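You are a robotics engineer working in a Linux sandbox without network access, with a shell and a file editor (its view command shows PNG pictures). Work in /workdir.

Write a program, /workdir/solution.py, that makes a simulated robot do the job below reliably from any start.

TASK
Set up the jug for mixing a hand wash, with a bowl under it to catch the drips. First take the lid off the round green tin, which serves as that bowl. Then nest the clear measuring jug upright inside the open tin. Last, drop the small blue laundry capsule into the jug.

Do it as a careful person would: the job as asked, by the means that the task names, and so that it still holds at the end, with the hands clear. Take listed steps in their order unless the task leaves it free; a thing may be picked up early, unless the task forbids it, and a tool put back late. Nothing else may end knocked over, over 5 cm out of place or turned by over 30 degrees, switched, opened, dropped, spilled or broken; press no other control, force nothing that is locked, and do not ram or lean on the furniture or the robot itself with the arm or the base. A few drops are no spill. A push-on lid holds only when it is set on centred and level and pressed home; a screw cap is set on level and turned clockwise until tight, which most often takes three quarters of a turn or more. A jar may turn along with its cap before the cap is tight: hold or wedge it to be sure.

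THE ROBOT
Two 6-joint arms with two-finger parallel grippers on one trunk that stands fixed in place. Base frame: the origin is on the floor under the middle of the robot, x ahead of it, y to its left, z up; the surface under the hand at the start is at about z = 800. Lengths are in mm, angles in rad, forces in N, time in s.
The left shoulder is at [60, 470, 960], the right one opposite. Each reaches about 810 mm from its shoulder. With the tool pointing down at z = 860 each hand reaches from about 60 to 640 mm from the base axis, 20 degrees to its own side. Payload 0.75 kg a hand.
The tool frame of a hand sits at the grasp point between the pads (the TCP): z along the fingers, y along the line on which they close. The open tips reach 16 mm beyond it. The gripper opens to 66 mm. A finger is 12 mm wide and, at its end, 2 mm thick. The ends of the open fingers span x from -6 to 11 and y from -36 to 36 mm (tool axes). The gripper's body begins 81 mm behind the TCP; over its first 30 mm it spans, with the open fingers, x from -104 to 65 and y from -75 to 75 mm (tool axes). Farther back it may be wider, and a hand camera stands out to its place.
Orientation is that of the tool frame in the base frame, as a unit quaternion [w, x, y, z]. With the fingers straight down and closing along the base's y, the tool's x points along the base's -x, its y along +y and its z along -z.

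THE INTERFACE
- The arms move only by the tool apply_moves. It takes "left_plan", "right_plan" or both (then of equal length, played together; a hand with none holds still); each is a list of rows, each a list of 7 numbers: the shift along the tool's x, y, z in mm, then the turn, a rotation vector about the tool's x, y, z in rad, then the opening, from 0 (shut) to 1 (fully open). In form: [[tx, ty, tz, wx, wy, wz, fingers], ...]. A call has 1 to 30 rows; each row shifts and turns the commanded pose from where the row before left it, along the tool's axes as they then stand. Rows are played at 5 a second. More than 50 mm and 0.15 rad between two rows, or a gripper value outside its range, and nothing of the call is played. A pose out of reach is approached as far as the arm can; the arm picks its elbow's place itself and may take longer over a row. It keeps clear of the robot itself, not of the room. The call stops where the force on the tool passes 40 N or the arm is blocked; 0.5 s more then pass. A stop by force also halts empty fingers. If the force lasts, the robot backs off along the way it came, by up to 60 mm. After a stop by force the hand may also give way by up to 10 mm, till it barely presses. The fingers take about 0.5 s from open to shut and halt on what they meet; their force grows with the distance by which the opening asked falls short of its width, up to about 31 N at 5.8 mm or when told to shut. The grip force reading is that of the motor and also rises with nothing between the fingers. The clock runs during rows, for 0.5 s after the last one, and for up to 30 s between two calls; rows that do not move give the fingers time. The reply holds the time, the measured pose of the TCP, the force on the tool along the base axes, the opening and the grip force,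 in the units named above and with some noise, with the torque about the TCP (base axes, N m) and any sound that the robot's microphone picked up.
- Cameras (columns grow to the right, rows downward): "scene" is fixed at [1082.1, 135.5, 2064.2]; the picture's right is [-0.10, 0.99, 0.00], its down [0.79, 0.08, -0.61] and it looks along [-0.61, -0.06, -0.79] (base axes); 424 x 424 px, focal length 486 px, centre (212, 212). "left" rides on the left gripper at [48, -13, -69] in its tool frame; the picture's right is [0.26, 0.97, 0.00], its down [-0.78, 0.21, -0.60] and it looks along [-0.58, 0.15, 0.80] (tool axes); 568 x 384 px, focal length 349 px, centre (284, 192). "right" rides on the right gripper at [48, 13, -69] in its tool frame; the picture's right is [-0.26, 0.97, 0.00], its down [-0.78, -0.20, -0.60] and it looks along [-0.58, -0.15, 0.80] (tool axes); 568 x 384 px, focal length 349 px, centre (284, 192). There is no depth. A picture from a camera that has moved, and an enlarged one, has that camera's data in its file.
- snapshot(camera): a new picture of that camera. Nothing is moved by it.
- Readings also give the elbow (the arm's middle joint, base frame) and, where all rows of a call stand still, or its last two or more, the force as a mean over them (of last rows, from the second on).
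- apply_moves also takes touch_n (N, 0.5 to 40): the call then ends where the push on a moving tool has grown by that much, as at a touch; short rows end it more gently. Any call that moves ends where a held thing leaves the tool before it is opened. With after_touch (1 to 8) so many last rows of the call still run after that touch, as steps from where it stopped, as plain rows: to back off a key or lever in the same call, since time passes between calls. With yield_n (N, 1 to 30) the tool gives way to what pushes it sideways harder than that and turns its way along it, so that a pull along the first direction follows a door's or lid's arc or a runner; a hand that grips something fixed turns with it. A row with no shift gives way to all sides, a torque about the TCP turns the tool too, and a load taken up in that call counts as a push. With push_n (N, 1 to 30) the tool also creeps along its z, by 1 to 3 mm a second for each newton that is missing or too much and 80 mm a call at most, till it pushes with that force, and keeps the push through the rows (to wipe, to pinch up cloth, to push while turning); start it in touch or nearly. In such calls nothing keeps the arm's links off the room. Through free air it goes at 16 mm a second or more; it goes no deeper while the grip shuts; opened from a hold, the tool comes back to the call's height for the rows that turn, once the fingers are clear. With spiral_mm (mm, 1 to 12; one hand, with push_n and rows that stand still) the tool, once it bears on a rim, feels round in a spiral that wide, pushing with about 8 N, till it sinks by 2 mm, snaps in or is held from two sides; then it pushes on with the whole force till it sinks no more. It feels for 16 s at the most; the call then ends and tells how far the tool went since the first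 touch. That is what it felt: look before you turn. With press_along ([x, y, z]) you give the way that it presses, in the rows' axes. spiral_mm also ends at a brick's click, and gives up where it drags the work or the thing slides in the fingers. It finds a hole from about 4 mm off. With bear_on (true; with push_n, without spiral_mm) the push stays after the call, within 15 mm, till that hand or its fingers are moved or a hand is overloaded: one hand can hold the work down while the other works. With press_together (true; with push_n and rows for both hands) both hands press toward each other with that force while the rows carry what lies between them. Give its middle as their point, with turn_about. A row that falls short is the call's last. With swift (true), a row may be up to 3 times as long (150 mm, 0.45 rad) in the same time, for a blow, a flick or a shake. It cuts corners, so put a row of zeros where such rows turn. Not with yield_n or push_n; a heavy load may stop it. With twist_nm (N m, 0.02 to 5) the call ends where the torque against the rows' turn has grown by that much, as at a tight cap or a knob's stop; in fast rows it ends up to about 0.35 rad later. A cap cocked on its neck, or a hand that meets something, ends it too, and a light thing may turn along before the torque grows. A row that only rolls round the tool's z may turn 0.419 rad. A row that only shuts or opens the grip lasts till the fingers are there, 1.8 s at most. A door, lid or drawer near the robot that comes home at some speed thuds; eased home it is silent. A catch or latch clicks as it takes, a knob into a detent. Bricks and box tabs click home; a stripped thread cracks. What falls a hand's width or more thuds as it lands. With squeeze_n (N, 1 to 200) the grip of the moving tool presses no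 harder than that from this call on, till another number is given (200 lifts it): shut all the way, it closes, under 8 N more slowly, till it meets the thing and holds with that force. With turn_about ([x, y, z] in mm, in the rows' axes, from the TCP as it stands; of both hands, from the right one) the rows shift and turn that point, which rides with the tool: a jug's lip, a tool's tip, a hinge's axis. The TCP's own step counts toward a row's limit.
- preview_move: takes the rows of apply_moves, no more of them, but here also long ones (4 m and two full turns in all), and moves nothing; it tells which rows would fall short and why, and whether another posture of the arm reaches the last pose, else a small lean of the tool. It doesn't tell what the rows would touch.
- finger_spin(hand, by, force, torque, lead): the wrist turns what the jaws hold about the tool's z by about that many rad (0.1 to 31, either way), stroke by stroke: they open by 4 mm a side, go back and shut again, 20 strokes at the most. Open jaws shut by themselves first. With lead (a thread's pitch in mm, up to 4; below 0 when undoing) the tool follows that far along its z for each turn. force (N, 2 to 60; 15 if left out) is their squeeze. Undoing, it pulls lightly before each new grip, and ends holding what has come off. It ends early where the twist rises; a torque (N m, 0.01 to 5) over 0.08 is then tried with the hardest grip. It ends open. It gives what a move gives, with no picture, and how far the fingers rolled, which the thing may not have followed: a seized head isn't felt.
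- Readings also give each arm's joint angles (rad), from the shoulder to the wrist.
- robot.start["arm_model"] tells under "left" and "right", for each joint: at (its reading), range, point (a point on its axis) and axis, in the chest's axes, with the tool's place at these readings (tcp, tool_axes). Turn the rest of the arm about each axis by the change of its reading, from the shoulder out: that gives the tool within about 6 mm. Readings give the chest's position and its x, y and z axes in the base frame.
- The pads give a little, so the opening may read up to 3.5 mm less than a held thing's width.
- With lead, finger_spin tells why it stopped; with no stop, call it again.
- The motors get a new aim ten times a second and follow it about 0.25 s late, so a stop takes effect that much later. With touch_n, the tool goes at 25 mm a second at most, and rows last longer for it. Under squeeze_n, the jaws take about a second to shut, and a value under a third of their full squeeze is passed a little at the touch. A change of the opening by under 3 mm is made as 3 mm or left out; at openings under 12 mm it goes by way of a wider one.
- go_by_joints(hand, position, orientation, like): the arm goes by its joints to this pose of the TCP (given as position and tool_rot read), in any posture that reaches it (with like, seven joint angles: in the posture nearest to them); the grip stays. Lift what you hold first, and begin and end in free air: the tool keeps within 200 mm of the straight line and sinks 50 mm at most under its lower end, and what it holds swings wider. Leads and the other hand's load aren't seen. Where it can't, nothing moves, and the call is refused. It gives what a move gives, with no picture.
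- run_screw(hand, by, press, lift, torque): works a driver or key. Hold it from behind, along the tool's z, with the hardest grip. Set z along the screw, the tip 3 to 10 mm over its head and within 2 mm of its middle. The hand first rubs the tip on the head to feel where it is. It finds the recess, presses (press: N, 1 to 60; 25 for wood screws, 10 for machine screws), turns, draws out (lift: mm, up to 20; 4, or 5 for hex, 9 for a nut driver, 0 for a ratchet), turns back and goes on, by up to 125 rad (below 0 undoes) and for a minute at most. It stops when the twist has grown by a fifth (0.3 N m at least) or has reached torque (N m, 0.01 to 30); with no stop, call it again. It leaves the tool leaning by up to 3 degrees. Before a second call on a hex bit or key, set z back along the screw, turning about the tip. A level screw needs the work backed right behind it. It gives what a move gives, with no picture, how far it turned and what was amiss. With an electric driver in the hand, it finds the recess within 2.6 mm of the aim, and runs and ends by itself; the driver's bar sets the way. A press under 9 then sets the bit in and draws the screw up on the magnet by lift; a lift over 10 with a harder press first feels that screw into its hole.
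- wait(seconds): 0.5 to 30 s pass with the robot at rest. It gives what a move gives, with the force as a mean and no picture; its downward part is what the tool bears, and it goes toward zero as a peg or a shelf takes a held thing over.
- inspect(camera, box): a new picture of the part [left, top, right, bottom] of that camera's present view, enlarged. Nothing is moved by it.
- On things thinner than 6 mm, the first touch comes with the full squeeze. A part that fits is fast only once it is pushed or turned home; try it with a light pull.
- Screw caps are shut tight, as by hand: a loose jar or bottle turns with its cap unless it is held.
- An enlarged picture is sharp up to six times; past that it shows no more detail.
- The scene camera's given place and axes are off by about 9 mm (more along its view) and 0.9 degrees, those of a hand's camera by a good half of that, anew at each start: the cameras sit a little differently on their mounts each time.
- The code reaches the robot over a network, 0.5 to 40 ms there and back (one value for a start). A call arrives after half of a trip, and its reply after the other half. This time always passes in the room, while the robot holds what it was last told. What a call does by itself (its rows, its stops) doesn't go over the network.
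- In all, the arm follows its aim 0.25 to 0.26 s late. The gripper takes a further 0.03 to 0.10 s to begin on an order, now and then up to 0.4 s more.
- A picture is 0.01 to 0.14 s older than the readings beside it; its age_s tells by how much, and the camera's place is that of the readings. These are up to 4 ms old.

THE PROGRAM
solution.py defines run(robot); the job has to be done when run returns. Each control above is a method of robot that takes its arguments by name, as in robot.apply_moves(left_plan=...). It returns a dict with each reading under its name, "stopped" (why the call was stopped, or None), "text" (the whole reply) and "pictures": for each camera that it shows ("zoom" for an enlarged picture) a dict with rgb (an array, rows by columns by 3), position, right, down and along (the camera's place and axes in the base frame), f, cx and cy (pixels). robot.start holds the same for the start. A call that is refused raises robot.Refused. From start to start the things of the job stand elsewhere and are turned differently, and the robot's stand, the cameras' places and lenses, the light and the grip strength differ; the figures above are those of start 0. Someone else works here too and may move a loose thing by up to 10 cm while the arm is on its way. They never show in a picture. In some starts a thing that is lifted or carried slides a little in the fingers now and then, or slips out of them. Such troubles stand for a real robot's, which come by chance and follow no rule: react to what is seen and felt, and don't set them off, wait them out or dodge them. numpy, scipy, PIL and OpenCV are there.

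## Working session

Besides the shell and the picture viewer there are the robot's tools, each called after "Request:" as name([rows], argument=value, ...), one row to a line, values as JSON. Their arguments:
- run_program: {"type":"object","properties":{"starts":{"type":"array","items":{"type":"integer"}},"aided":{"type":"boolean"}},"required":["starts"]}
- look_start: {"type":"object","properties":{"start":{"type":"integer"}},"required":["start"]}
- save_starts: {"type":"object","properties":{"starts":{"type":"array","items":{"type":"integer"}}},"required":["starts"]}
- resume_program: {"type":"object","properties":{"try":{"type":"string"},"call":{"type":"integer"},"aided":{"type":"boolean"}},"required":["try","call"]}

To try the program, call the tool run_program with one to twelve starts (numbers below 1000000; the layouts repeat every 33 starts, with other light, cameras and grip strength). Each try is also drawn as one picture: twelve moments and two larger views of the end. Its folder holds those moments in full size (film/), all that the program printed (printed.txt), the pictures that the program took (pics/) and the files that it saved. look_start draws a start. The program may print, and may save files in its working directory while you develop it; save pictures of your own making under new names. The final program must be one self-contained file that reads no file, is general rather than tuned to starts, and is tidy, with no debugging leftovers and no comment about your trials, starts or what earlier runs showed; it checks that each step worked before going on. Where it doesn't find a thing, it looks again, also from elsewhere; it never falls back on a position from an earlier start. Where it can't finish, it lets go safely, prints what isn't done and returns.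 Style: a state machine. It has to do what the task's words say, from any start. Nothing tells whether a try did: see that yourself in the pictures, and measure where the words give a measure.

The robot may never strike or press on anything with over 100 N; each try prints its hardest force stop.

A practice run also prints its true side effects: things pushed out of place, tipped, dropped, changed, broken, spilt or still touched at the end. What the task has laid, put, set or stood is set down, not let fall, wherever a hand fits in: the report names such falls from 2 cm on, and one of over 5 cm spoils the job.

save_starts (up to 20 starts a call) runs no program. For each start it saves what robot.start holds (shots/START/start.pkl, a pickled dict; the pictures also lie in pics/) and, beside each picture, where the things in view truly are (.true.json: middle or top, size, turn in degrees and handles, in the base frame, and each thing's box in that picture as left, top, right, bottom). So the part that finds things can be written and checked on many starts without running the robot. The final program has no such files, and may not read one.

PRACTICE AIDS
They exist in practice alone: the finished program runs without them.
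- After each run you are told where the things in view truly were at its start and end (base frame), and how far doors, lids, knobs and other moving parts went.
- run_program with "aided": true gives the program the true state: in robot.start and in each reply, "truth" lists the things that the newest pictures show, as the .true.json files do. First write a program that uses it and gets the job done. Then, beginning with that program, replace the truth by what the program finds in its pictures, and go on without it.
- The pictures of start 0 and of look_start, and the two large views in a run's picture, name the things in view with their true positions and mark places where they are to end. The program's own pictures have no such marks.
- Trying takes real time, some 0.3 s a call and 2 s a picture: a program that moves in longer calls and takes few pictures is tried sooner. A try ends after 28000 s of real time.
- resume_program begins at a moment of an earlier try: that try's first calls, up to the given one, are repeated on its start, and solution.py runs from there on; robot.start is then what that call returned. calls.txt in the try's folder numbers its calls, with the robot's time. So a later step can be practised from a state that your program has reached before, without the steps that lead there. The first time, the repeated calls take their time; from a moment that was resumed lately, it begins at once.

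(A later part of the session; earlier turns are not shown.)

Request:
run_program(starts=[330,331,332,333,334,335,336,337,338,339,340])

```text
start 330: the program ran to its end; ended at 194 s after 121 calls; force stops 0; side effects: none; picture: runs/034_start330/film.png
truly, at the start (base frame, mm): mending tin middle [370.0, -344.0, 830.0], turned -90.0 degrees; measuring jug middle [317.0, -125.0, 872.0], turned 135.0 degrees; laundry capsule middle [485.0, -98.0, 809.0], turned 50.0 degrees; lid middle [370.0, -344.0, 863.0], turned -90.0 degrees; chevron reflector middle [554.0, -430.0, 800.0], its own corners [[527.0, -392.0, 800.0], [527.0, -468.0, 800.0], [590.0, -430.0, 800.0], [590.0, -430.0, 800.0]], 100% lying open; reflector strip middle [570.0, 460.0, 800.0], its own corners [[563.0, 531.0, 800.0], [553.0, 391.0, 800.0], [578.0, 389.0, 800.0], [588.0, 529.0, 800.0]], 100% lying open
truly, at the end (base frame, mm): mending tin middle [370.0, -345.0, 830.0], turned -90.0 degrees; measuring jug middle [362.0, -331.0, 876.0], turned 137.0 degrees; laundry capsule middle [366.0, -353.0, 817.0], turned -166.0 degrees; lid middle [430.0, -531.0, 817.0], turned -87.0 degrees
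truly, parts that move: dial turns from 0 (shut) to 355 (open) degrees: 0 at the start, 0 to 0 on the way, 0 at the end

start 331: the program ran to its end; ended at 411 s after 227 calls; force stops 0; side effects: none; picture: runs/034_start331/film.png
truly, at the start (base frame, mm): mending tin middle [448.0, -130.0, 830.0], turned -90.0 degrees; measuring jug middle [305.0, 120.0, 872.0], turned -154.0 degrees; laundry capsule middle [458.0, -9.0, 809.0], turned 27.0 degrees; lid middle [448.0, -130.0, 863.0], turned -90.0 degrees; chevron reflector middle [504.0, -380.0, 800.0], its own corners [[477.0, -342.0, 800.0], [477.0, -418.0, 800.0], [540.0, -380.0, 800.0], [540.0, -380.0, 800.0]], 100% lying open
truly, at the end (base frame, mm): mending tin middle [448.0, -130.0, 830.0], turned -90.0 degrees; measuring jug middle [430.0, -127.0, 876.0], turned 179.0 degrees; laundry capsule middle [445.0, -129.0, 817.0], turned 102.0 degrees; lid middle [364.0, -309.0, 817.0], turned -83.0 degrees; dial middle [520.0, -690.0, 848.0], turned to 0.0 degrees (shut 0.0, open 355.0); lint roller middle [260.0, -750.0, 826.0], turned -78.0 degrees; ruler middle [360.0, -750.0, 801.0], turned -94.0 degrees; pencil middle [420.0, -730.0, 804.0], turned -81.0 degrees; chevron reflector middle [504.0, -380.0, 800.0], its own corners [[477.0, -342.0, 800.0], [477.0, -418.0, 800.0], [540.0, -380.0, 800.0], [540.0, -380.0, 800.0]], 100% lying open; kitchen timer middle [520.0, -690.0, 817.0], turned -102.0 degrees
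truly, parts that move: dial turns from 0 (shut) to 355 (open) degrees: 0 at the start, 0 to 0 on the way, 0 at the end
NEST_JUG: the jug is no longer where it was

start 332: the program ran to its end; ended at 249 s after 145 calls; force stops 0; side effects: none; picture: runs/034_start332/film.png
truly, at the start (base frame, mm): mending tin middle [370.0, -174.0, 830.0], turned -90.0 degrees; measuring jug middle [307.0, 17.0, 872.0], turned 6.0 degrees; laundry capsule middle [474.0, 30.0, 809.0], turned 61.0 degrees; lid middle [370.0, -174.0, 863.0], turned -90.0 degrees
truly, at the end (base frame, mm): mending tin middle [371.0, -174.0, 830.0], turned -90.0 degrees; measuring jug middle [388.0, -170.0, 876.0], turned 7.0 degrees; laundry capsule middle [384.0, -167.0, 829.0], turned 171.0 degrees; lid middle [316.0, -352.0, 817.0], turned -93.0 degrees; lint roller middle [310.0, -750.0, 826.0], turned -78.0 degrees; ruler middle [410.0, -750.0, 801.0], turned -94.0 degrees
truly, parts that move: dial turns from 0 (shut) to 355 (open) degrees: 0 at the start, 0 to 0 on the way, 0 at the end
NEST_JUG: the jug is no longer where it was

start 333: the program ran to its end; ended at 220 s after 128 calls; force stops 0; side effects: none; picture: runs/034_start333/film.png
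truly, at the start (base frame, mm): mending tin middle [370.0, -147.0, 830.0], turned -90.0 degrees; measuring jug middle [337.0, 138.0, 872.0], turned 44.0 degrees; laundry capsule middle [502.0, -40.0, 809.0], turned 159.0 degrees; lid middle [370.0, -147.0, 863.0], turned -90.0 degrees; thread spool middle [470.0, 253.0, 821.0], turned -90.0 degrees
truly, at the end (base frame, mm): mending tin middle [370.0, -147.0, 830.0], turned -90.0 degrees; measuring jug middle [382.0, -157.0, 876.0], turned -40.0 degrees; laundry capsule middle [364.0, -158.0, 817.0], turned 129.0 degrees; pressing cloth middle [463.0, 699.0, 801.0], its own corners [[296.0, 816.0, 801.0], [299.0, 592.0, 801.0], [619.0, 591.0, 801.0], [616.0, 815.0, 801.0]], 100% lying open

start 334: the program ran to its end; ended at 230 s after 131 calls; force stops 0; side effects: none; picture: runs/034_start334/film.png
truly, at the start (base frame, mm): mending tin middle [320.0, -86.0, 830.0], turned -90.0 degrees; measuring jug middle [301.0, 183.0, 872.0], turned 85.0 degrees; laundry capsule middle [432.0, 130.0, 809.0], turned -162.0 degrees; lid middle [320.0, -86.0, 863.0], turned -90.0 degrees; thread spool middle [420.0, 314.0, 821.0], turned -90.0 degrees
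truly, at the end (base frame, mm): mending tin middle [320.0, -87.0, 830.0], turned -90.0 degrees; measuring jug middle [314.0, -71.0, 876.0], turned 106.0 degrees; laundry capsule middle [320.0, -71.0, 817.0], turned 138.0 degrees; thread spool middle [420.0, 314.0, 821.0], turned -90.0 degrees; lid middle [370.0, -278.0, 817.0], turned -96.0 degrees; dial middle [520.0, -690.0, 848.0], turned to 0.0 degrees (shut 0.0, open 355.0); chevron reflector middle [504.0, -380.0, 800.0], its own corners [[477.0, -342.0, 800.0], [477.0, -418.0, 800.0], [540.0, -380.0, 800.0], [540.0, -380.0, 800.0]], 100% lying open; lint roller middle [260.0, -750.0, 826.0], turned -78.0 degrees; pencil middle [420.0, -730.0, 804.0], turned -81.0 degrees; ruler middle [360.0, -750.0, 801.0], turned -94.0 degrees
truly, parts that move: dial turns from 0 (shut) to 355 (open) degrees: 0 at the start, 0 to 0 on the way, 0 at the end

start 335: the program ran to its end; ended at 226 s after 132 calls; force stops 0; side effects: none; picture: runs/034_start335/film.png
truly, at the start (base frame, mm): mending tin middle [370.0, 41.0, 830.0], turned -90.0 degrees; measuring jug middle [313.0, 424.0, 872.0], turned -177.0 degrees; laundry capsule middle [440.0, 161.0, 809.0], turned 46.0 degrees; thread spool middle [470.0, 441.0, 821.0], turned -90.0 degrees; lid middle [370.0, 41.0, 863.0], turned -90.0 degrees; lint roller middle [310.0, -700.0, 826.0], turned -78.0 degrees; ruler middle [410.0, -700.0, 801.0], turned -94.0 degrees; pencil middle [470.0, -680.0, 804.0], turned -81.0 degrees; dial middle [570.0, -640.0, 848.0], turned to 0.0 degrees (shut 0.0, open 355.0)
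truly, at the end (base frame, mm): mending tin middle [370.0, 40.0, 830.0], turned -90.0 degrees; measuring jug middle [355.0, 32.0, 876.0], turned -157.0 degrees; laundry capsule middle [356.0, 27.0, 817.0], turned 135.0 degrees; thread spool middle [470.0, 441.0, 821.0], turned -90.0 degrees; lint roller middle [310.0, -700.0, 826.0], turned -78.0 degrees; ruler middle [410.0, -700.0, 801.0], turned -94.0 degrees; pencil middle [470.0, -680.0, 804.0], turned -81.0 degrees; dial middle [570.0, -640.0, 848.0], turned to 0.0 degrees (shut 0.0, open 355.0)
truly, parts that move: dial turns from 0 (shut) to 355 (open) degrees: 0 at the start, 0 to 0 on the way, 0 at the end

start 336: the program ran to its end; ended at 251 s after 143 calls; force stops 0; side effects: none; picture: runs/034_start336/film.png
truly, at the start (base frame, mm): mending tin middle [320.0, -167.0, 830.0], turned -90.0 degrees; measuring jug middle [264.0, 116.0, 872.0], turned 122.0 degrees; laundry capsule middle [437.0, 10.0, 809.0], turned -23.0 degrees; lid middle [320.0, -167.0, 863.0], turned -90.0 degrees; thread spool middle [420.0, 233.0, 821.0], turned -90.0 degrees; chevron reflector middle [504.0, -380.0, 800.0], its own corners [[477.0, -342.0, 800.0], [477.0, -418.0, 800.0], [540.0, -380.0, 800.0], [540.0, -380.0, 800.0]], 100% lying open
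truly, at the end (base frame, mm): mending tin middle [320.0, -168.0, 830.0], turned -90.0 degrees; measuring jug middle [315.0, -153.0, 876.0], turned 114.0 degrees; laundry capsule middle [305.0, -168.0, 826.0], turned -81.0 degrees; lid middle [350.0, -362.0, 817.0], turned -84.0 degrees; dial middle [520.0, -690.0, 848.0], turned to 0.0 degrees (shut 0.0, open 355.0); chevron reflector middle [504.0, -380.0, 800.0], its own corners [[477.0, -342.0, 800.0], [477.0, -418.0, 800.0], [540.0, -380.0, 800.0], [540.0, -380.0, 800.0]], 100% lying open; lint roller middle [260.0, -750.0, 826.0], turned -78.0 degrees; pencil middle [420.0, -730.0, 804.0], turned -81.0 degrees; ruler middle [360.0, -750.0, 801.0], turned -94.0 degrees
truly, parts that move: dial turns from 0 (shut) to 355 (open) degrees: 0 at the start, 0 to 0 on the way, 0 at the end
DROP_CAPSULE: the capsule is no longer where it was

start 337: the program ran to its end; ended at 227 s after 128 calls; force stops 0; side effects: none; picture: runs/034_start337/film.png
truly, at the start (base frame, mm): mending tin middle [320.0, -9.0, 830.0], turned -90.0 degrees; measuring jug middle [391.0, 250.0, 872.0], turned -167.0 degrees; laundry capsule middle [437.0, -31.0, 809.0], turned 49.0 degrees; lid middle [320.0, -9.0, 863.0], turned -90.0 degrees; thread spool middle [420.0, 391.0, 821.0], turned -90.0 degrees
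truly, at the end (base frame, mm): mending tin middle [319.0, -9.0, 830.0], turned -92.0 degrees; measuring jug middle [301.0, -16.0, 876.0], turned -165.0 degrees; laundry capsule middle [332.0, -24.0, 817.0], turned -102.0 degrees; dial middle [520.0, -690.0, 848.0], turned to 0.0 degrees (shut 0.0, open 355.0); chevron reflector middle [504.0, -380.0, 800.0], its own corners [[477.0, -342.0, 800.0], [477.0, -418.0, 800.0], [540.0, -380.0, 800.0], [540.0, -380.0, 800.0]], 100% lying open; lint roller middle [260.0, -750.0, 826.0], turned -78.0 degrees; pencil middle [420.0, -730.0, 804.0], turned -81.0 degrees; ruler middle [360.0, -750.0, 801.0], turned -94.0 degrees
truly, parts that move: dial turns from 0 (shut) to 355 (open) degrees: 0 at the start, 0 to 0 on the way, 0 at the end

start 338: the program ran to its end; ended at 187 s after 121 calls; force stops 0; side effects: none; picture: runs/034_start338/film.png
truly, at the start (base frame, mm): mending tin middle [370.0, -299.0, 830.0], turned -90.0 degrees; measuring jug middle [352.0, -126.0, 872.0], turned -1.0 degrees; laundry capsule middle [499.0, -115.0, 809.0], turned -87.0 degrees; lid middle [370.0, -299.0, 863.0], turned -90.0 degrees; reflector strip middle [570.0, 460.0, 800.0], its own corners [[563.0, 531.0, 800.0], [553.0, 391.0, 800.0], [577.0, 389.0, 800.0], [587.0, 529.0, 800.0]], 100% lying open
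truly, at the end (base frame, mm): mending tin middle [370.0, -299.0, 830.0], turned -90.0 degrees; measuring jug middle [389.0, -298.0, 876.0], turned -1.0 degrees; laundry capsule middle [386.0, -311.0, 817.0], turned -70.0 degrees; lid middle [420.0, -489.0, 817.0], turned -88.0 degrees; pressing cloth middle [463.0, 699.0, 801.0], its own corners [[296.0, 816.0, 801.0], [299.0, 592.0, 801.0], [619.0, 591.0, 801.0], [616.0, 815.0, 801.0]], 100% lying open
truly, parts that move: dial turns from 0 (shut) to 355 (open) degrees: 0 at the start, 0 to 0 on the way, 0 at the end

start 339: the program ran to its end; ended at 297 s after 163 calls; force stops 0; side effects: none; picture: runs/034_start339/film.png
truly, at the start (base frame, mm): mending tin middle [370.0, 13.0, 830.0], turned -90.0 degrees; measuring jug middle [441.0, 264.0, 872.0], turned 120.0 degrees; laundry capsule middle [492.0, -10.0, 809.0], turned 72.0 degrees; lid middle [370.0, 13.0, 863.0], turned -90.0 degrees; thread spool middle [470.0, 413.0, 821.0], turned -90.0 degrees
truly, at the end (base frame, mm): mending tin middle [371.0, 11.0, 830.0], turned -90.0 degrees; measuring jug middle [366.0, 27.0, 876.0], turned 109.0 degrees; laundry capsule middle [354.0, 9.0, 817.0], turned 145.0 degrees; lint roller middle [310.0, -750.0, 826.0], turned -78.0 degrees
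RELAY: the right arm stopped: stopped in row 5 (right hand): the held thing left the tool; the commanded pose is now the measured one
RECOVER: the capsule is not in the fingers
DROP_CAPSULE: the capsule is out of reach

start 340: the program ran to its end; ended at 245 s after 141 calls; force stops 0; side effects: none; picture: runs/034_start340/film.png
truly, at the start (base frame, mm): mending tin middle [320.0, -187.0, 830.0], turned -90.0 degrees; measuring jug middle [359.0, 63.0, 872.0], turned -154.0 degrees; laundry capsule middle [465.0, -173.0, 809.0], turned 138.0 degrees; lid middle [320.0, -187.0, 863.0], turned -90.0 degrees; thread spool middle [420.0, 213.0, 821.0], turned -90.0 degrees; chevron reflector middle [504.0, -380.0, 800.0], its own corners [[477.0, -342.0, 800.0], [477.0, -418.0, 800.0], [540.0, -380.0, 800.0], [540.0, -380.0, 800.0]], 100% lying open
truly, at the end (base frame, mm): mending tin middle [321.0, -188.0, 830.0], turned -90.0 degrees; measuring jug middle [306.0, -190.0, 876.0], turned -169.0 degrees; laundry capsule middle [325.0, -155.0, 826.0], turned 173.0 degrees; lid middle [348.0, -386.0, 817.0], turned -87.0 degrees; dial middle [520.0, -690.0, 848.0], turned to 0.0 degrees (shut 0.0, open 355.0); chevron reflector middle [504.0, -380.0, 800.0], its own corners [[477.0, -342.0, 800.0], [477.0, -418.0, 800.0], [540.0, -380.0, 800.0], [540.0, -380.0, 800.0]], 100% lying open; lint roller middle [260.0, -750.0, 826.0], turned -78.0 degrees; pencil middle [420.0, -730.0, 804.0], turned -81.0 degrees; ruler middle [360.0, -750.0, 801.0], turned -94.0 degrees
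truly, parts that move: dial turns from 0 (shut) to 355 (open) degrees: 0 at the start, 0 to 0 on the way, 0 at the end
DROP_CAPSULE: the capsule is no longer where it was
```

```bash
cd /workdir && cat src/*.py | cmp - solution.py && cmp solution.py bak/v6.py && echo same && wc -l solution.py src/*.py && ls runs* 2>/dev/null | tail -5; ls
```

```text
same
  1901 solution.py
   131 src/00_head.py
   175 src/10_arm.py
   230 src/30_vision.py
   189 src/35_shapes.py
   200 src/37_things.py
    94 src/40_hand.py
    72 src/45_paths.py
   201 src/50_plans.py
   208 src/60_bench.py
   216 src/70_errand.py
   185 src/80_job.py
  3802 total
034_start336
034_start337
034_start338
034_start339
034_start340
bak
dev
dev0.py
pics
runs
shots
solution.py
src
start0
v
```

Request:
run_program(starts=[341,342,343,344,345,346,347,348,349,350])

```text
start 341: the program ran to its end; ended at 232 s after 133 calls; force stops 0; side effects: none; picture: runs/035_start341/film.png
truly, at the start (base frame, mm): mending tin middle [370.0, 35.0, 830.0], turned -90.0 degrees; measuring jug middle [303.0, 412.0, 872.0], turned 73.0 degrees; laundry capsule middle [379.0, 162.0, 809.0], turned 166.0 degrees; lint roller middle [310.0, -700.0, 826.0], turned -78.0 degrees; ruler middle [410.0, -700.0, 801.0], turned -94.0 degrees; pencil middle [470.0, -680.0, 804.0], turned -81.0 degrees; dial middle [570.0, -640.0, 848.0], turned to 0.0 degrees (shut 0.0, open 355.0)
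truly, at the end (base frame, mm): mending tin middle [372.0, 34.0, 830.0], turned -90.0 degrees; measuring jug middle [386.0, 27.0, 876.0], turned -17.0 degrees; laundry capsule middle [379.0, 32.0, 817.0], turned -96.0 degrees; thread spool middle [470.0, 435.0, 821.0], turned -90.0 degrees; lint roller middle [310.0, -700.0, 826.0], turned -78.0 degrees; ruler middle [410.0, -700.0, 801.0], turned -94.0 degrees; pencil middle [470.0, -680.0, 804.0], turned -81.0 degrees; dial middle [570.0, -640.0, 848.0], turned to 0.0 degrees (shut 0.0, open 355.0)
truly, parts that move: dial turns from 0 (shut) to 355 (open) degrees: 0 at the start, 0 to 0 on the way, 0 at the end; linen spray bottle trigger turns from 0 (shut) to 20 (open) degrees: -0 at the start, -0 to -0 on the way, -0 at the end

start 342: the program ran to its end; ended at 274 s after 149 calls; force stops 0; side effects: none; picture: runs/035_start342/film.png
truly, at the start (base frame, mm): mending tin middle [370.0, -83.0, 830.0], turned -90.0 degrees; measuring jug middle [356.0, 220.0, 872.0], turned -79.0 degrees; laundry capsule middle [514.0, 161.0, 809.0], turned 19.0 degrees; lid middle [370.0, -83.0, 863.0], turned -90.0 degrees; thread spool middle [470.0, 317.0, 821.0], turned -90.0 degrees
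truly, at the end (base frame, mm): mending tin middle [370.0, -84.0, 830.0], turned -90.0 degrees; measuring jug middle [369.0, -102.0, 876.0], turned -91.0 degrees; laundry capsule middle [363.0, -74.0, 817.0], turned -24.0 degrees; lid middle [399.0, -279.0, 817.0], turned -94.0 degrees; lint roller middle [310.0, -750.0, 826.0], turned -78.0 degrees
NEST_JUG: the jug is no longer where it was

start 343: the program ran to its end; ended at 196 s after 125 calls; force stops 0; side effects: none; picture: runs/035_start343/film.png
truly, at the start (base frame, mm): mending tin middle [370.0, -276.0, 830.0], turned -90.0 degrees; measuring jug middle [326.0, 0.0, 872.0], turned 8.0 degrees; laundry capsule middle [525.0, -136.0, 809.0], turned -3.0 degrees; lid middle [370.0, -276.0, 863.0], turned -90.0 degrees; chevron reflector middle [554.0, -330.0, 800.0], its own corners [[527.0, -292.0, 800.0], [527.0, -368.0, 800.0], [590.0, -330.0, 800.0], [590.0, -330.0, 800.0]], 100% lying open
truly, at the end (base frame, mm): mending tin middle [371.0, -276.0, 830.0], turned -90.0 degrees; measuring jug middle [388.0, -283.0, 876.0], turned -27.0 degrees; laundry capsule middle [380.0, -277.0, 817.0], turned 113.0 degrees; lid middle [459.0, -451.0, 817.0], turned -85.0 degrees; lint roller middle [310.0, -700.0, 826.0], turned -78.0 degrees; ruler middle [410.0, -700.0, 801.0], turned -94.0 degrees; pencil middle [470.0, -680.0, 804.0], turned -81.0 degrees; dial middle [570.0, -640.0, 848.0], turned to 0.0 degrees (shut 0.0, open 355.0)
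truly, parts that move: dial turns from 0 (shut) to 355 (open) degrees: 0 at the start, 0 to 0 on the way, 0 at the end

start 344: the program ran to its end; ended at 294 s after 177 calls; force stops 0; side effects: none; picture: runs/035_start344/film.png
truly, at the start (base frame, mm): mending tin middle [370.0, -204.0, 830.0], turned -90.0 degrees; measuring jug middle [311.0, 136.0, 872.0], turned -162.0 degrees; laundry capsule middle [525.0, -140.0, 809.0], turned 6.0 degrees; lid middle [370.0, -204.0, 863.0], turned -90.0 degrees; thread spool middle [470.0, 196.0, 821.0], turned -90.0 degrees
truly, at the end (base frame, mm): mending tin middle [371.0, -204.0, 830.0], turned -90.0 degrees; measuring jug middle [350.0, -197.0, 876.0], turned 167.0 degrees; laundry capsule middle [358.0, -220.0, 817.0], turned -96.0 degrees; lid middle [372.0, -399.0, 817.0], turned -86.0 degrees; lint roller middle [310.0, -700.0, 826.0], turned -78.0 degrees; ruler middle [410.0, -700.0, 801.0], turned -94.0 degrees; pencil middle [470.0, -680.0, 804.0], turned -81.0 degrees; dial middle [570.0, -640.0, 848.0], turned to 0.0 degrees (shut 0.0, open 355.0)
truly, parts that move: dial turns from 0 (shut) to 355 (open) degrees: 0 at the start, 0 to 0 on the way, 0 at the end
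DROP_CAPSULE: the jug is no longer where it was

start 345: the program ran to its end; ended at 192 s after 124 calls; force stops 0; side effects: none; picture: runs/035_start345/film.png
truly, at the start (base frame, mm): mending tin middle [320.0, -130.0, 830.0], turned -90.0 degrees; measuring jug middle [303.0, 60.0, 872.0], turned 78.0 degrees; laundry capsule middle [471.0, -59.0, 809.0], turned -61.0 degrees; lid middle [320.0, -130.0, 863.0], turned -90.0 degrees; thread spool middle [420.0, 270.0, 821.0], turned -90.0 degrees; chevron reflector middle [504.0, -330.0, 800.0], its own corners [[477.0, -292.0, 800.0], [477.0, -368.0, 800.0], [540.0, -330.0, 800.0], [540.0, -330.0, 800.0]], 100% lying open
truly, at the end (base frame, mm): mending tin middle [319.0, -131.0, 830.0], turned -91.0 degrees; measuring jug middle [316.0, -114.0, 876.0], turned 116.0 degrees; laundry capsule middle [337.0, -136.0, 817.0], turned 83.0 degrees; lid middle [362.0, -322.0, 817.0], turned -83.0 degrees; lint roller middle [260.0, -700.0, 826.0], turned -78.0 degrees; dial middle [520.0, -640.0, 848.0], turned to 0.0 degrees (shut 0.0, open 355.0); ruler middle [360.0, -700.0, 801.0], turned -94.0 degrees; pencil middle [420.0, -680.0, 804.0], turned -81.0 degrees; thread spool middle [420.0, 270.0, 821.0], turned -90.0 degrees; kitchen timer middle [520.0, -640.0, 817.0], turned -102.0 degrees
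truly, parts that move: dial turns from 0 (shut) to 355 (open) degrees: 0 at the start, 0 to 0 on the way, 0 at the end

start 346: the program ran to its end; ended at 305 s after 93 calls; force stops 0; side effects: none; picture: runs/035_start346/film.png
truly, at the start (base frame, mm): mending tin middle [422.0, -130.0, 830.0], turned -90.0 degrees; measuring jug middle [352.0, 214.0, 872.0], turned -113.0 degrees; laundry capsule middle [530.0, 8.0, 809.0], turned 160.0 degrees; lid middle [422.0, -130.0, 863.0], turned -90.0 degrees; thread spool middle [522.0, 270.0, 821.0], turned -90.0 degrees
truly, at the end (base frame, mm): mending tin middle [422.0, -130.0, 830.0], turned -90.0 degrees; measuring jug middle [352.0, 214.0, 872.0], turned -113.0 degrees; laundry capsule middle [530.0, 8.0, 809.0], turned 160.0 degrees; lid middle [420.0, -328.0, 817.0], turned -94.0 degrees; lint roller middle [310.0, -750.0, 826.0], turned -78.0 degrees
NEST_JUG: the jug is out of reach
NEST_JUG: the jug is out of reach
NEST_JUG: the jug is out of reach
NEST_JUG: the jug is out of reach
Not done: nest the jug in the tin.
Not done: drop the capsule into the jug.

start 347: the program ran to its end; ended at 198 s after 132 calls; force stops 0; side effects: none; picture: runs/035_start347/film.png
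truly, at the start (base frame, mm): mending tin middle [370.0, -325.0, 830.0], turned -90.0 degrees; measuring jug middle [322.0, 6.0, 872.0], turned 120.0 degrees; laundry capsule middle [538.0, -150.0, 809.0], turned 76.0 degrees; lid middle [370.0, -325.0, 863.0], turned -90.0 degrees; chevron reflector middle [554.0, -430.0, 800.0], its own corners [[527.0, -392.0, 800.0], [527.0, -468.0, 800.0], [590.0, -430.0, 800.0], [590.0, -430.0, 800.0]], 100% lying open; reflector strip middle [570.0, 460.0, 800.0], its own corners [[563.0, 531.0, 800.0], [553.0, 391.0, 800.0], [578.0, 389.0, 800.0], [588.0, 529.0, 800.0]], 100% lying open
truly, at the end (base frame, mm): mending tin middle [371.0, -323.0, 830.0], turned -91.0 degrees; measuring jug middle [361.0, -303.0, 876.0], turned 121.0 degrees; laundry capsule middle [354.0, -318.0, 817.0], turned -7.0 degrees; lid middle [409.0, -511.0, 817.0], turned -89.0 degrees; pressing cloth middle [463.0, 699.0, 801.0], its own corners [[296.0, 816.0, 801.0], [300.0, 592.0, 801.0], [620.0, 591.0, 801.0], [616.0, 815.0, 801.0]], 100% lying open
truly, parts that move: dial turns from 0 (shut) to 355 (open) degrees: 0 at the start, 0 to 0 on the way, 0 at the end

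start 348: the program ran to its end; ended at 430 s after 253 calls; force stops 0; side effects: none; picture: runs/035_start348/film.png
truly, at the start (base frame, mm): mending tin middle [420.0, -146.0, 830.0], turned -90.0 degrees; measuring jug middle [449.0, 112.0, 872.0], turned -153.0 degrees; laundry capsule middle [532.0, -123.0, 809.0], turned -118.0 degrees; lid middle [420.0, -146.0, 863.0], turned -90.0 degrees; thread spool middle [520.0, 254.0, 821.0], turned -90.0 degrees
truly, at the end (base frame, mm): mending tin middle [419.0, -148.0, 830.0], turned -90.0 degrees; measuring jug middle [407.0, -148.0, 876.0], turned -175.0 degrees; laundry capsule middle [420.0, -144.0, 817.0], turned 148.0 degrees; lint roller middle [360.0, -600.0, 826.0], turned -78.0 degrees; ruler middle [460.0, -600.0, 801.0], turned -94.0 degrees; lid middle [475.0, -329.0, 817.0], turned -95.0 degrees; pencil middle [520.0, -580.0, 804.0], turned -81.0 degrees; linen spray bottle trigger middle [620.0, -729.0, 980.0], turned to -0.0 degrees (shut 0.0, open 20.0)
truly, parts that move: dial turns from 0 (shut) to 355 (open) degrees: 0 at the start, 0 to 0 on the way, 0 at the end; linen spray bottle trigger turns from 0 (shut) to 20 (open) degrees: -0 at the start, -0 to -0 on the way, -0 at the end
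RELAY: the right arm stopped: stopped in row 6 (right hand): the held thing left the tool; the commanded pose is now the measured one

start 349: the program ran to its end; ended at 214 s after 128 calls; force stops 0; side effects: none; picture: runs/035_start349/film.png
truly, at the start (base frame, mm): mending tin middle [370.0, -265.0, 830.0], turned -90.0 degrees; measuring jug middle [330.0, 58.0, 872.0], turned -147.0 degrees; laundry capsule middle [519.0, -98.0, 809.0], turned -97.0 degrees; lid middle [370.0, -265.0, 863.0], turned -90.0 degrees; thread spool middle [470.0, 135.0, 821.0], turned -90.0 degrees
truly, at the end (base frame, mm): mending tin middle [370.0, -265.0, 830.0], turned -90.0 degrees; measuring jug middle [354.0, -266.0, 876.0], turned -176.0 degrees; laundry capsule middle [390.0, -263.0, 829.0], turned 180.0 degrees; lid middle [420.0, -452.0, 817.0], turned -86.0 degrees; lint roller middle [310.0, -750.0, 826.0], turned -78.0 degrees; ruler middle [410.0, -750.0, 801.0], turned -94.0 degrees
truly, parts that move: dial turns from 0 (shut) to 355 (open) degrees: 0 at the start, 0 to 0 on the way, 0 at the end

start 350: the program ran to its end; ended at 229 s after 131 calls; force stops 0; side effects: none; picture: runs/035_start350/film.png
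truly, at the start (base frame, mm): mending tin middle [370.0, -76.0, 830.0], turned -90.0 degrees; measuring jug middle [353.0, 104.0, 872.0], turned -89.0 degrees; laundry capsule middle [508.0, 12.0, 809.0], turned -7.0 degrees; lid middle [370.0, -76.0, 863.0], turned -90.0 degrees; thread spool middle [470.0, 324.0, 821.0], turned -90.0 degrees
truly, at the end (base frame, mm): mending tin middle [370.0, -77.0, 830.0], turned -91.0 degrees; measuring jug middle [368.0, -91.0, 876.0], turned -100.0 degrees; laundry capsule middle [366.0, -78.0, 826.0], turned 108.0 degrees; thread spool middle [470.0, 324.0, 821.0], turned -90.0 degrees
```

View /workdir/runs/035_start346/film.png

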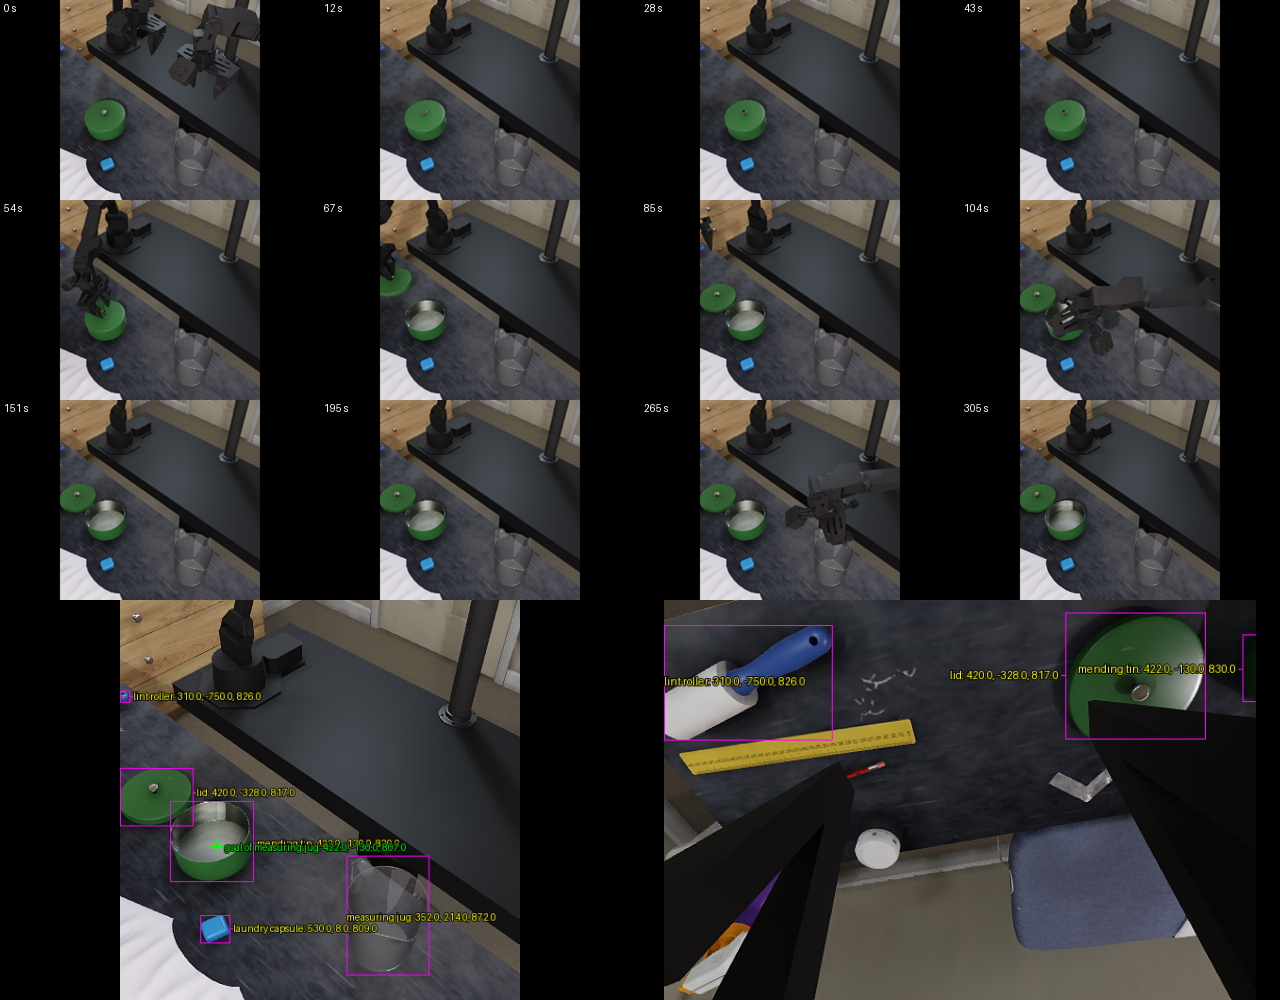

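```bash
cd /workdir && cat src/50_plans.py src/70_errand.py
```

```text
# ---------------------------------------------------------------- planning

PAD_X = 2.5                 # the pads' middle lies this far along the tool's x
CARRY_HEIGHT = 95.0         # of a carried thing's foot above the table
HAND_CLEARANCE = 12.0
DROP_GAP = 50.0
HOVER = 34.0                # from this height over a thing, the fingertips are steered by the camera


@dataclass(frozen=True)
class Grip:
    """The ways to hold a kind of thing."""
    grasps: Pose            # of the tool, in the thing's axes
    costs: np.ndarray
    depth: float            # how far the fingertips reach down past the thing's top
    open_gap: float
    held_gaps: tuple        # the opening reads between these while it is held
    squeeze: float
    tolerance: tuple        # of the aim: along the pads, across them and in height


def pinch(contact, axes, depth):
    """Tool poses that have a point between the pads, at this depth along the tool's z."""
    return Pose(contact - axes @ (PAD_X, 0, depth), axes)


def knob_grip():
    yaw, lean = grid(ring(24), np.linspace(-0.6, 0.45, 8))
    return Grip(pinch(KNOB_HEIGHT * UP, tool_axes(yaw, lean), 6.0), 4 * (lean + 0.1) ** 2,
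                22.0, 56.0, (14.0, 24.0), 200.0, (3.0, 4.0, 3.0))


def rim_grip():
    """A pinch of the jug's wall, away from its handle and its spout.

    The more the flat fingers lean, the less deep they fit along the curved wall.
    """
    away = np.linspace(0.6, 2.35, 11)
    azimuth, side, lean = grid(np.r_[away, -away], (1.0, -1.0), np.linspace(-0.68, 0.16, 15))
    taper, yaw = (JUG_RIM - JUG_FOOT) / JUG_HEIGHT, azimuth - side * np.pi / 2
    depth = np.interp(lean, (-0.68, -0.56, -0.4), (27.0, 35.0, 44.0))[:, None]
    ahead = np.interp(lean, (-0.68, -0.4, 0.16), (14.0, 10.0, -5.0))[:, None]
    tips = heading(azimuth) * (JUG_RIM - depth * taper) + (JUG_HEIGHT - depth) * UP - ahead * heading(yaw)
    costs = (np.where(lean > -0.2, 10, 3) * (lean + 0.2) ** 2 + 25 * np.minimum(lean + 0.45, 0) ** 2
             + 0.6 * (abs(azimuth) - 1.6) ** 2)
    return Grip(pinch(tips, tool_axes(yaw, lean, -side * taper), TIP_LENGTH), costs,
                44.0, 44.0, (0.8, 14.0), 200.0, (6.0, 3.0, 4.0))


def capsule_grip(kind):
    yaw, lean = grid(ring(32) - np.pi / 32, np.linspace(-0.9, 0.3, 9))
    costs = 2.5 * (lean + 0.1) ** 2 + 0.25 * wrap(4 * yaw) ** 2 + 0.2 * np.sin(yaw) ** 2
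    grasps = pinch((0.4 * kind.height + 3) * UP, tool_axes(yaw, lean), 9.5)
    return Grip(grasps, costs, 24.0, 60.0, (10.0, 52.0), 8.0, (4.0, 5.0, 3.0))


GRIPS = {**dict.fromkeys((LID, SEATED_LID, TIPPED_LID), knob_grip()),
         **dict.fromkeys((JUG, TIPPED_JUG), rim_grip()),
         **{kind: capsule_grip(kind) for kind in CAPSULES}}


@dataclass(frozen=True)
class Plan:
    """Which hand takes a thing how, and the pose in which the thing is to be let go."""
    hand: Hand
    thing: Thing
    grasp: Pose
    goal: Pose
    cost: float

    @property
    def grip(self):
        return GRIPS[self.thing.kind]


def cheapest(plans):
    return min(filter(None, plans), key=lambda plan: plan.cost, default=None)


def mishaps_near(hand, tools):
    """For each of these poses, how often a step has failed in one like it."""
    return sum(((tools.axes * tool.axes).sum((-1, -2)) > 1 + 2 * np.cos(0.6))
               & (norm(flat(tools.position - tool.position)) < 40) for tool in hand.mishaps)


def effort(hand, tools, rise, gap, cylinders, slack):
    """What it costs a hand to take these poses and rise from them; infinite where it can't."""
    low, high = hand.solve(tools), hand.solve(tools.shifted(rise * UP))
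    able = hand.reaches(low, slack) & hand.reaches(high, slack)
    q = low[able]
    room = np.minimum(clearance(hand, q, hand_spheres(gap), cylinders),
                      clearance(hand, q, BODY_SPHERES, [TABLE_TOP, ROBOT_STAND]))
    strain = np.maximum(hand.stretch(high[able]) - hand.reach + 50, 0) / 50
    twist = np.maximum(abs(q[:, 5]) - 2.5, 0) + np.maximum(abs(q[:, 3]) - 0.8, 0)
    costs = np.full(len(able), np.inf)
    costs[able] = np.where(room < HAND_CLEARANCE * (1 - 0.7 * slack), np.inf,
                           strain ** 2 + twist + 3 * np.maximum(1 - room / 45, 0) ** 2)
    return costs + 2 * mishaps_near(hand, tools)


def picking_costs(hand, thing, cylinders, rise, slack):
    grip = GRIPS[thing.kind]
    tools = thing.pose @ grip.grasps
    costs = grip.costs + effort(hand, tools, rise, grip.open_gap, cylinders, slack)
    if thing.kind.tilts:
        hovering = tools.shifted((grip.depth + HOVER) * thing.up)
        flatness = np.maximum(np.pi - tools.tilt - 0.95, 0)
        costs += 12 * flatness + effort(hand, hovering, 0.0, grip.open_gap, cylinders, slack)
    return costs


def ranked(costs, count):
    return np.argsort(costs)[:min(np.isfinite(costs).sum(), count)]


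def carried(pose):
    return Pose(on_table(pose.position, CARRY_HEIGHT), about(2, pose.yaw))


def loaded_spheres(kind, grasp):
    """The spheres of a hand that holds a thing."""
    load = np.c_[grasp.inverse().apply(kind.spheres[:, :3]), kind.spheres[:, 3]]
    return np.vstack([hand_spheres(np.mean(GRIPS[kind].held_gaps)), load])


def can_carry(plan, cylinders):
    """Whether the hand can take the thing straight to its goal."""
    path = plan.hand.line(carried(plan.thing.pose) @ plan.grasp, carried(plan.goal) @ plan.grasp)
    riding = loaded_spheres(plan.thing.kind, plan.grasp)
    return (abs(np.diff(path, axis=0)).max(initial=0) < 0.3 and plan.hand.reaches(path, 0.6).all()
            and clearance(plan.hand, path, riding, cylinders).min() > HAND_CLEARANCE)


def crowding(kind, cylinders, goals):
    """What it costs to stand a thing in these poses, near others."""
    room = cylinder_gap(goals[:, None].apply(kind.spheres[:, :3]), kind.spheres[:, 3], cylinders)
    return np.where(room < 22, np.inf, np.maximum(1 - room / 60, 0))


def plan_move(hand, thing, spot, cylinders, slack, goal_costs=None):
    """The best way for a hand to stand a thing upright on a spot."""
    grip, spot = GRIPS[thing.kind], np.array(spot)
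    goal_costs = goal_costs or partial(crowding, thing.kind, cylinders)
    if norm(spot - hand.shoulder) > hand.reach + hand.last:
        return None
    rise = max(TABLE + CARRY_HEIGHT - thing.position[2], grip.depth + HOVER)
    picking = picking_costs(hand, thing, cylinders, rise, slack)
    index, extra = grid(ranked(picking, 600), wrap(ring(20)) if thing.kind.tilts else np.linspace(-1.2, 1.2, 9))
    if len(index) == 0:
        return None
    swept = bearing(spot - hand.shoulder) - bearing(thing.position - hand.shoulder) + extra
    goals = Pose(np.tile(spot, (len(index), 1)), about(2, thing.pose.yaw + swept))
    grasps = grip.grasps[index]
    costs = (picking[index] + 0.3 * swept ** 2 + goal_costs(goals)
             + effort(hand, goals @ grasps, CARRY_HEIGHT, grip.open_gap, cylinders, slack))
    costs[abs(hand.solve(goals @ grasps) - hand.solve(thing.pose @ grasps)).max(-1) > np.pi] = np.inf
    plans = (Plan(hand, thing, grasps[i], goals[i], costs[i]) for i in ranked(costs, 20))
    return next((plan for plan in plans if thing.kind.tilts or can_carry(plan, cylinders)), None)


def above_mouth(tool):
    """The pose from which the tool goes into the jug's mouth."""
    return (tool @ Pose(-30 * UP)).shifted(30 * UP)


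def viewpoint(hand, view, tool, jug, riding):
    """The pose near one in the jug's mouth from which the camera sees most of the jug past its load."""
    view = copy(view)
    x, y, z, pitch = grid((-10, 20, 50, 80), (-70, -45, 0, 45, 70), (-65, -90, -120), (-0.25, 0.0, 0.25))
    poses = tool @ Pose(np.c_[x, y, z], about(1, pitch))
    rims = jug.pose.apply(np.vstack([jug_rim(ring(28)), TIN.spheres[:, :3]]))
    q = hand.solve(poses)
    costs = (0.002 * norm(poses.position - tool.position) + 0.2 * abs(pitch) + 0.2 * mishaps_near(hand, poses)
             + ~hand.reaches(q) + 2 * (clearance(hand, q, riding, jug.cylinders) < 32))
    for i in range(len(costs)):
        view.pose = poses[i] @ hand.mount
        costs[i] -= view.sees(view.project(rims)).mean()
    return poses[np.argmin(costs)]


def drop_pose(hand, jug, slack):
    """The best pose of the tool in the jug's mouth, and its cost."""
    yaw, lean, depth = grid(ring(24), np.linspace(-0.9, 0.0, 10), (12.0, 0.0, -10.0))
    tools = jug.pose @ pinch((JUG_HEIGHT - depth)[:, None] * UP, tool_axes(yaw, lean), 9.5)
    costs = (2 * (lean + 0.35) ** 2 + 0.06 * (12 - depth) + 0.05 * hand.solve(tools)[:, 5] ** 2
             + effort(hand, tools, 30.0, DROP_GAP, jug.cylinders, slack))
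    return tools[np.argmin(costs)], costs.min()


def plan_drop(hand, capsule, jug, cylinders, slack):
    """The best way for a hand to bring the capsule into the jug's mouth."""
    grip = GRIPS[capsule.kind]
    tool, cost = drop_pose(hand, jug, slack)
    costs = cost + picking_costs(hand, capsule, cylinders, grip.depth + HOVER, slack)
    for i in ranked(costs, 10):
        start, end = (capsule.pose @ grip.grasps[i]).shifted(20 * UP), above_mouth(tool)
        if route(hand, start, end, cylinders, hand_spheres(grip.open_gap))[1] > HAND_CLEARANCE * (1 - 0.7 * slack):
            return Plan(hand, capsule, grip.grasps[i], tool @ grip.grasps[i].inverse(), costs[i])
    return None


# ---------------------------------------------------------------- handling

JUG_SEAT = Pose(np.array([3.0, 0.0, TIN_FLOOR]))        # off centre, so that its handle clears the tin
LAST_LEG = TIN_RADIUS + JUG_FOOT + 15
SETTLING = 2.0              # the fingers close further than this on a load only if it slides out of them
SINKING_FORCE = 7.0         # what the joints' friction reads as while the hand sinks freely


class Errand:
    """One thing's way from where it lies to where it is let go."""

    def __init__(self, bench, plan):
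        self.bench, self.plan = bench, plan
        self.hand, self.grip, self.kind = plan.hand, plan.grip, plan.thing.kind
        self.first_grasp = self.grasp = plan.grasp
        self.origin = plan.thing.pose
        self.gripping = False
        self.known_gap = None       # the opening when the grasp was last known well

    @property
    def holding(self):
        least, most = self.grip.held_gaps
        return self.gripping and least < self.hand.gap < most

    @property
    def resisted(self):
        """Whether something pushes up against the hand."""
        return self.hand.force[2] > SINKING_FORCE + 4

    @property
    def load(self):
        """The pose of the thing in the fingers."""
        return self.hand.tool @ self.grasp.inverse()

    @property
    def sag(self):
        """By how much the hand was lower than it read when it took the thing."""
        return np.clip(self.origin.position[2] - self.plan.thing.position[2], 0.0, 15.0)

    def look(self):
        view = self.hand.look()
        if self.holding and self.kind in CAPSULES:
            bulk = np.vstack([beads(12, self.kind.radius + 3, z, 0)[:, :3] for z in (-4, self.kind.height + 2)])
            view.hide(self.load.apply(bulk), 4)
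        return view

    def watch(self, name, radius):
        """Measure a thing's pose anew from the hand."""
        thing, view = self.bench.things[name], self.look()
        sighting = track(view, thing, radius)
        if sighting is None:
            raise Setback(f"the {name} is no longer where it was")
        if thing.kind.is_level:
            self.hand.level_by(view, sighting)
        self.bench.things[name] = Thing(thing.kind, sighting.pose)
        return sighting.pose

    def steer(self):
        """Come down to the grasp in stages, looking after every move; gives the thing's pose."""
        hand, name, up = self.hand, self.kind.name, self.plan.thing.up
        pose = self.watch(name, HAND_ERROR)
        for height in (self.grip.depth + 13, 10.0, 0.0):
            for attempt in range(6):
                hand.move((pose @ self.grasp).shifted(height * up), 10.0)
                pose = self.watch(name, 30.0 if self.kind.tilts else 12.0)
                miss = pose.apply(self.grasp.position) + height * up - hand.tool.position
                across = hand.tool.axes[:, 1]
                miss = miss @ np.c_[np.cross(across, up), across, up]
                if (abs(miss) < np.array(self.grip.tolerance) * (1 + height / self.grip.depth + attempt / 4)).all():
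                    break
            else:
                raise Setback(f"the hand does not settle over the {name}")
        return pose

    def pick_up(self):
        hand, grip = self.hand, self.grip
        hovering = (self.origin @ self.grasp).shifted((grip.depth + HOVER) * self.plan.thing.up)
        self.bench.go(hand, hovering, SMALL_THINGS)
        hand.grip(grip.open_gap)
        self.origin = self.steer()
        miss = (self.origin @ self.grasp).inverse().apply(hand.tool.position)
        self.first_grasp = self.grasp = self.grasp @ Pose(miss * (1, 0, 1))
        hand.grip(0.0, 6, squeeze_n=grip.squeeze)
        self.gripping, self.known_gap = True, hand.gap
        self.check_hold()
        hand.move(hand.tool.shifted(18 * UP), 5.0)
        self.check_hold()

    def check_hold(self):
        if not self.holding:
            raise Setback(f"the {self.kind.name} is not in the fingers")

    def watch_load(self):
        """Measure how the thing sits in the fingers; a slide that is felt but not seen counts as a long one."""
        self.check_hold()
        view, tool = self.hand.look(), self.hand.tool
        sighting = self.kind.held_shape and track_held(view, self.kind, tool, self.first_grasp)
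        if sighting and sighting.seen > 0.35:
            self.known_gap = self.hand.gap
        if self.hand.gap < self.known_gap - SETTLING:
            self.grasp = self.first_grasp.shifted(0.7 * self.grip.depth * UP)
        elif sighting:
            self.grasp = sighting.pose.inverse() @ tool
        return view

    def bring(self, pose, step):
        """Move the held thing to a pose, setting it upright as far as the reach allows."""
        pose = pose.shifted(self.sag * UP)
        planned = (pose @ self.plan.grasp).axes
        righting = turn_vector(swing(planned @ self.grasp.axes[2], UP))
        for share in (1.0, 0.5, 0.0):
            tool = Pose(pose.position, turn(share * righting) @ planned @ self.grasp.axes.T) @ self.grasp
            if self.hand.reaches(self.hand.solve(tool), 0.3):
                break
        self.hand.move(tool, step)
        self.check_hold()

    def carry(self):
        """Bring the thing over its goal, with a look at it before it comes over what stands there."""
        start, goal = carried(self.origin), carried(self.plan.goal)
        way = goal.position - start.position
        share = 1 - LAST_LEG / max(norm(way), 1.0)
        halt = start.shifted(share * way).turned(about(2, share * wrap(goal.yaw - start.yaw)))
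        for pose in (start, halt, goal) if share > 0.25 else (start, goal):
            self.watch_load()
            self.bring(pose, 16.0)

    def hoist(self, tool, step):
        """Take the loaded tool to a pose, over the other things."""
        cylinders = np.vstack([self.bench.cylinders(but=self.kind.name), SMALL_THINGS])
        riding = loaded_spheres(self.kind, self.grasp)
        self.hand.follow(route(self.hand, self.hand.tool, tool, cylinders, riding, step)[0])
        self.check_hold()

    def set_down(self, pose):
        """Lower the thing until it stands, let go and rise."""
        hand = self.hand
        self.watch_load()
        self.bring(pose.shifted(12 * UP), 8.0)
        pressed = 0.0
        for _ in range(22):
            height = hand.reading.position[2]
            hand.push(-2.5 * UP)
            pressed = max(pressed + 2.5 - (height - hand.reading.position[2]), 0)
            if pressed > (2.5 if self.resisted else 6.0):
                break
        hand.push(0.7 * pressed * UP)
        self.bench.things[self.kind.name] = Thing(self.kind, pose)
        self.let_go()

    def let_go(self):
        hand, grip = self.hand, self.grip
        hand.grip(max(grip.open_gap - 10, hand.gap + 12), 4, squeeze_n=200)
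        self.gripping = False
        hand.follow(ascent(hand, hand.tool, hand.tool.position[2] + grip.depth + HOVER, 10.0))
        hand.grip(FULL_GAP)

    def put_aside(self):
        self.pick_up()
        if self.kind.tilts:
            self.hoist(carried(self.plan.goal) @ self.grasp, 20.0)
        else:
            self.carry()
        self.set_down(self.plan.goal)

    def centre_over_tin(self, height):
        """Bring the jug's foot over the tin's middle at this height; gives the pose that it is to have."""
        for attempt in range(6):
            if self.resisted:
                raise Setback("the jug has met something on its way into the tin")
            view, tin = self.watch_load(), self.bench.things["tin"]
            if height > TIN_HEIGHT:         # lower down, the jug hides too much of the tin
                sighting = (track_level(view, VEILED_TIN, tin.position, HAND_ERROR)
                            or locate(view, TIN, tin.position, SEARCH_RADIUS))
                if sighting is None:
                    raise Setback("the tin is not under the jug")
                tin = self.bench.things["tin"] = Thing(TIN, sighting.pose)
            goal = Pose(on_table(tin.position), self.plan.goal.axes) @ JUG_SEAT
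            if norm(flat(self.load.position - goal.position)) < 5 + attempt:
                return goal
            self.bring(goal.shifted((height - TIN_FLOOR) * UP), 8.0)
        raise Setback("the jug does not settle over the tin")

    def nest(self):
        self.pick_up()
        self.carry()
        goal = self.centre_over_tin(CARRY_HEIGHT)
        for height in (72.0, 45.0):
            self.bring(goal.shifted((height - TIN_FLOOR) * UP), 8.0)
            goal = self.centre_over_tin(height)
        self.set_down(goal)

    def drop(self):
        self.pick_up()
        hand, tool = self.hand, self.plan.goal @ self.plan.grasp
        jug = self.bench.things["jug"]
        relative = jug.pose.inverse() @ tool
        self.hoist(viewpoint(hand, self.look(), tool, jug, loaded_spheres(self.kind, self.grasp)), 25.0)
        tool = Pose(self.watch("jug", HAND_ERROR).apply(relative.position), tool.axes)
        for pose in (above_mouth(tool), tool):
            hand.move(pose, 10.0)
        self.bench.things["capsule"] = Thing(self.kind, jug.pose)
        self.let_go()

    def break_off(self):
        """Stand a held thing on a safe spot, and take the open hand away."""
        if self.holding:
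            spot = self.plan.goal if self.kind.tilts else Pose(self.origin.position, about(2, self.origin.yaw))
            self.hoist((spot @ self.grasp).shifted(25 * UP), 20.0)
            self.set_down(spot)
        else:
            if self.gripping:
                self.bench.things[self.kind.name] = Thing(self.kind, self.load)
            self.let_go()
```

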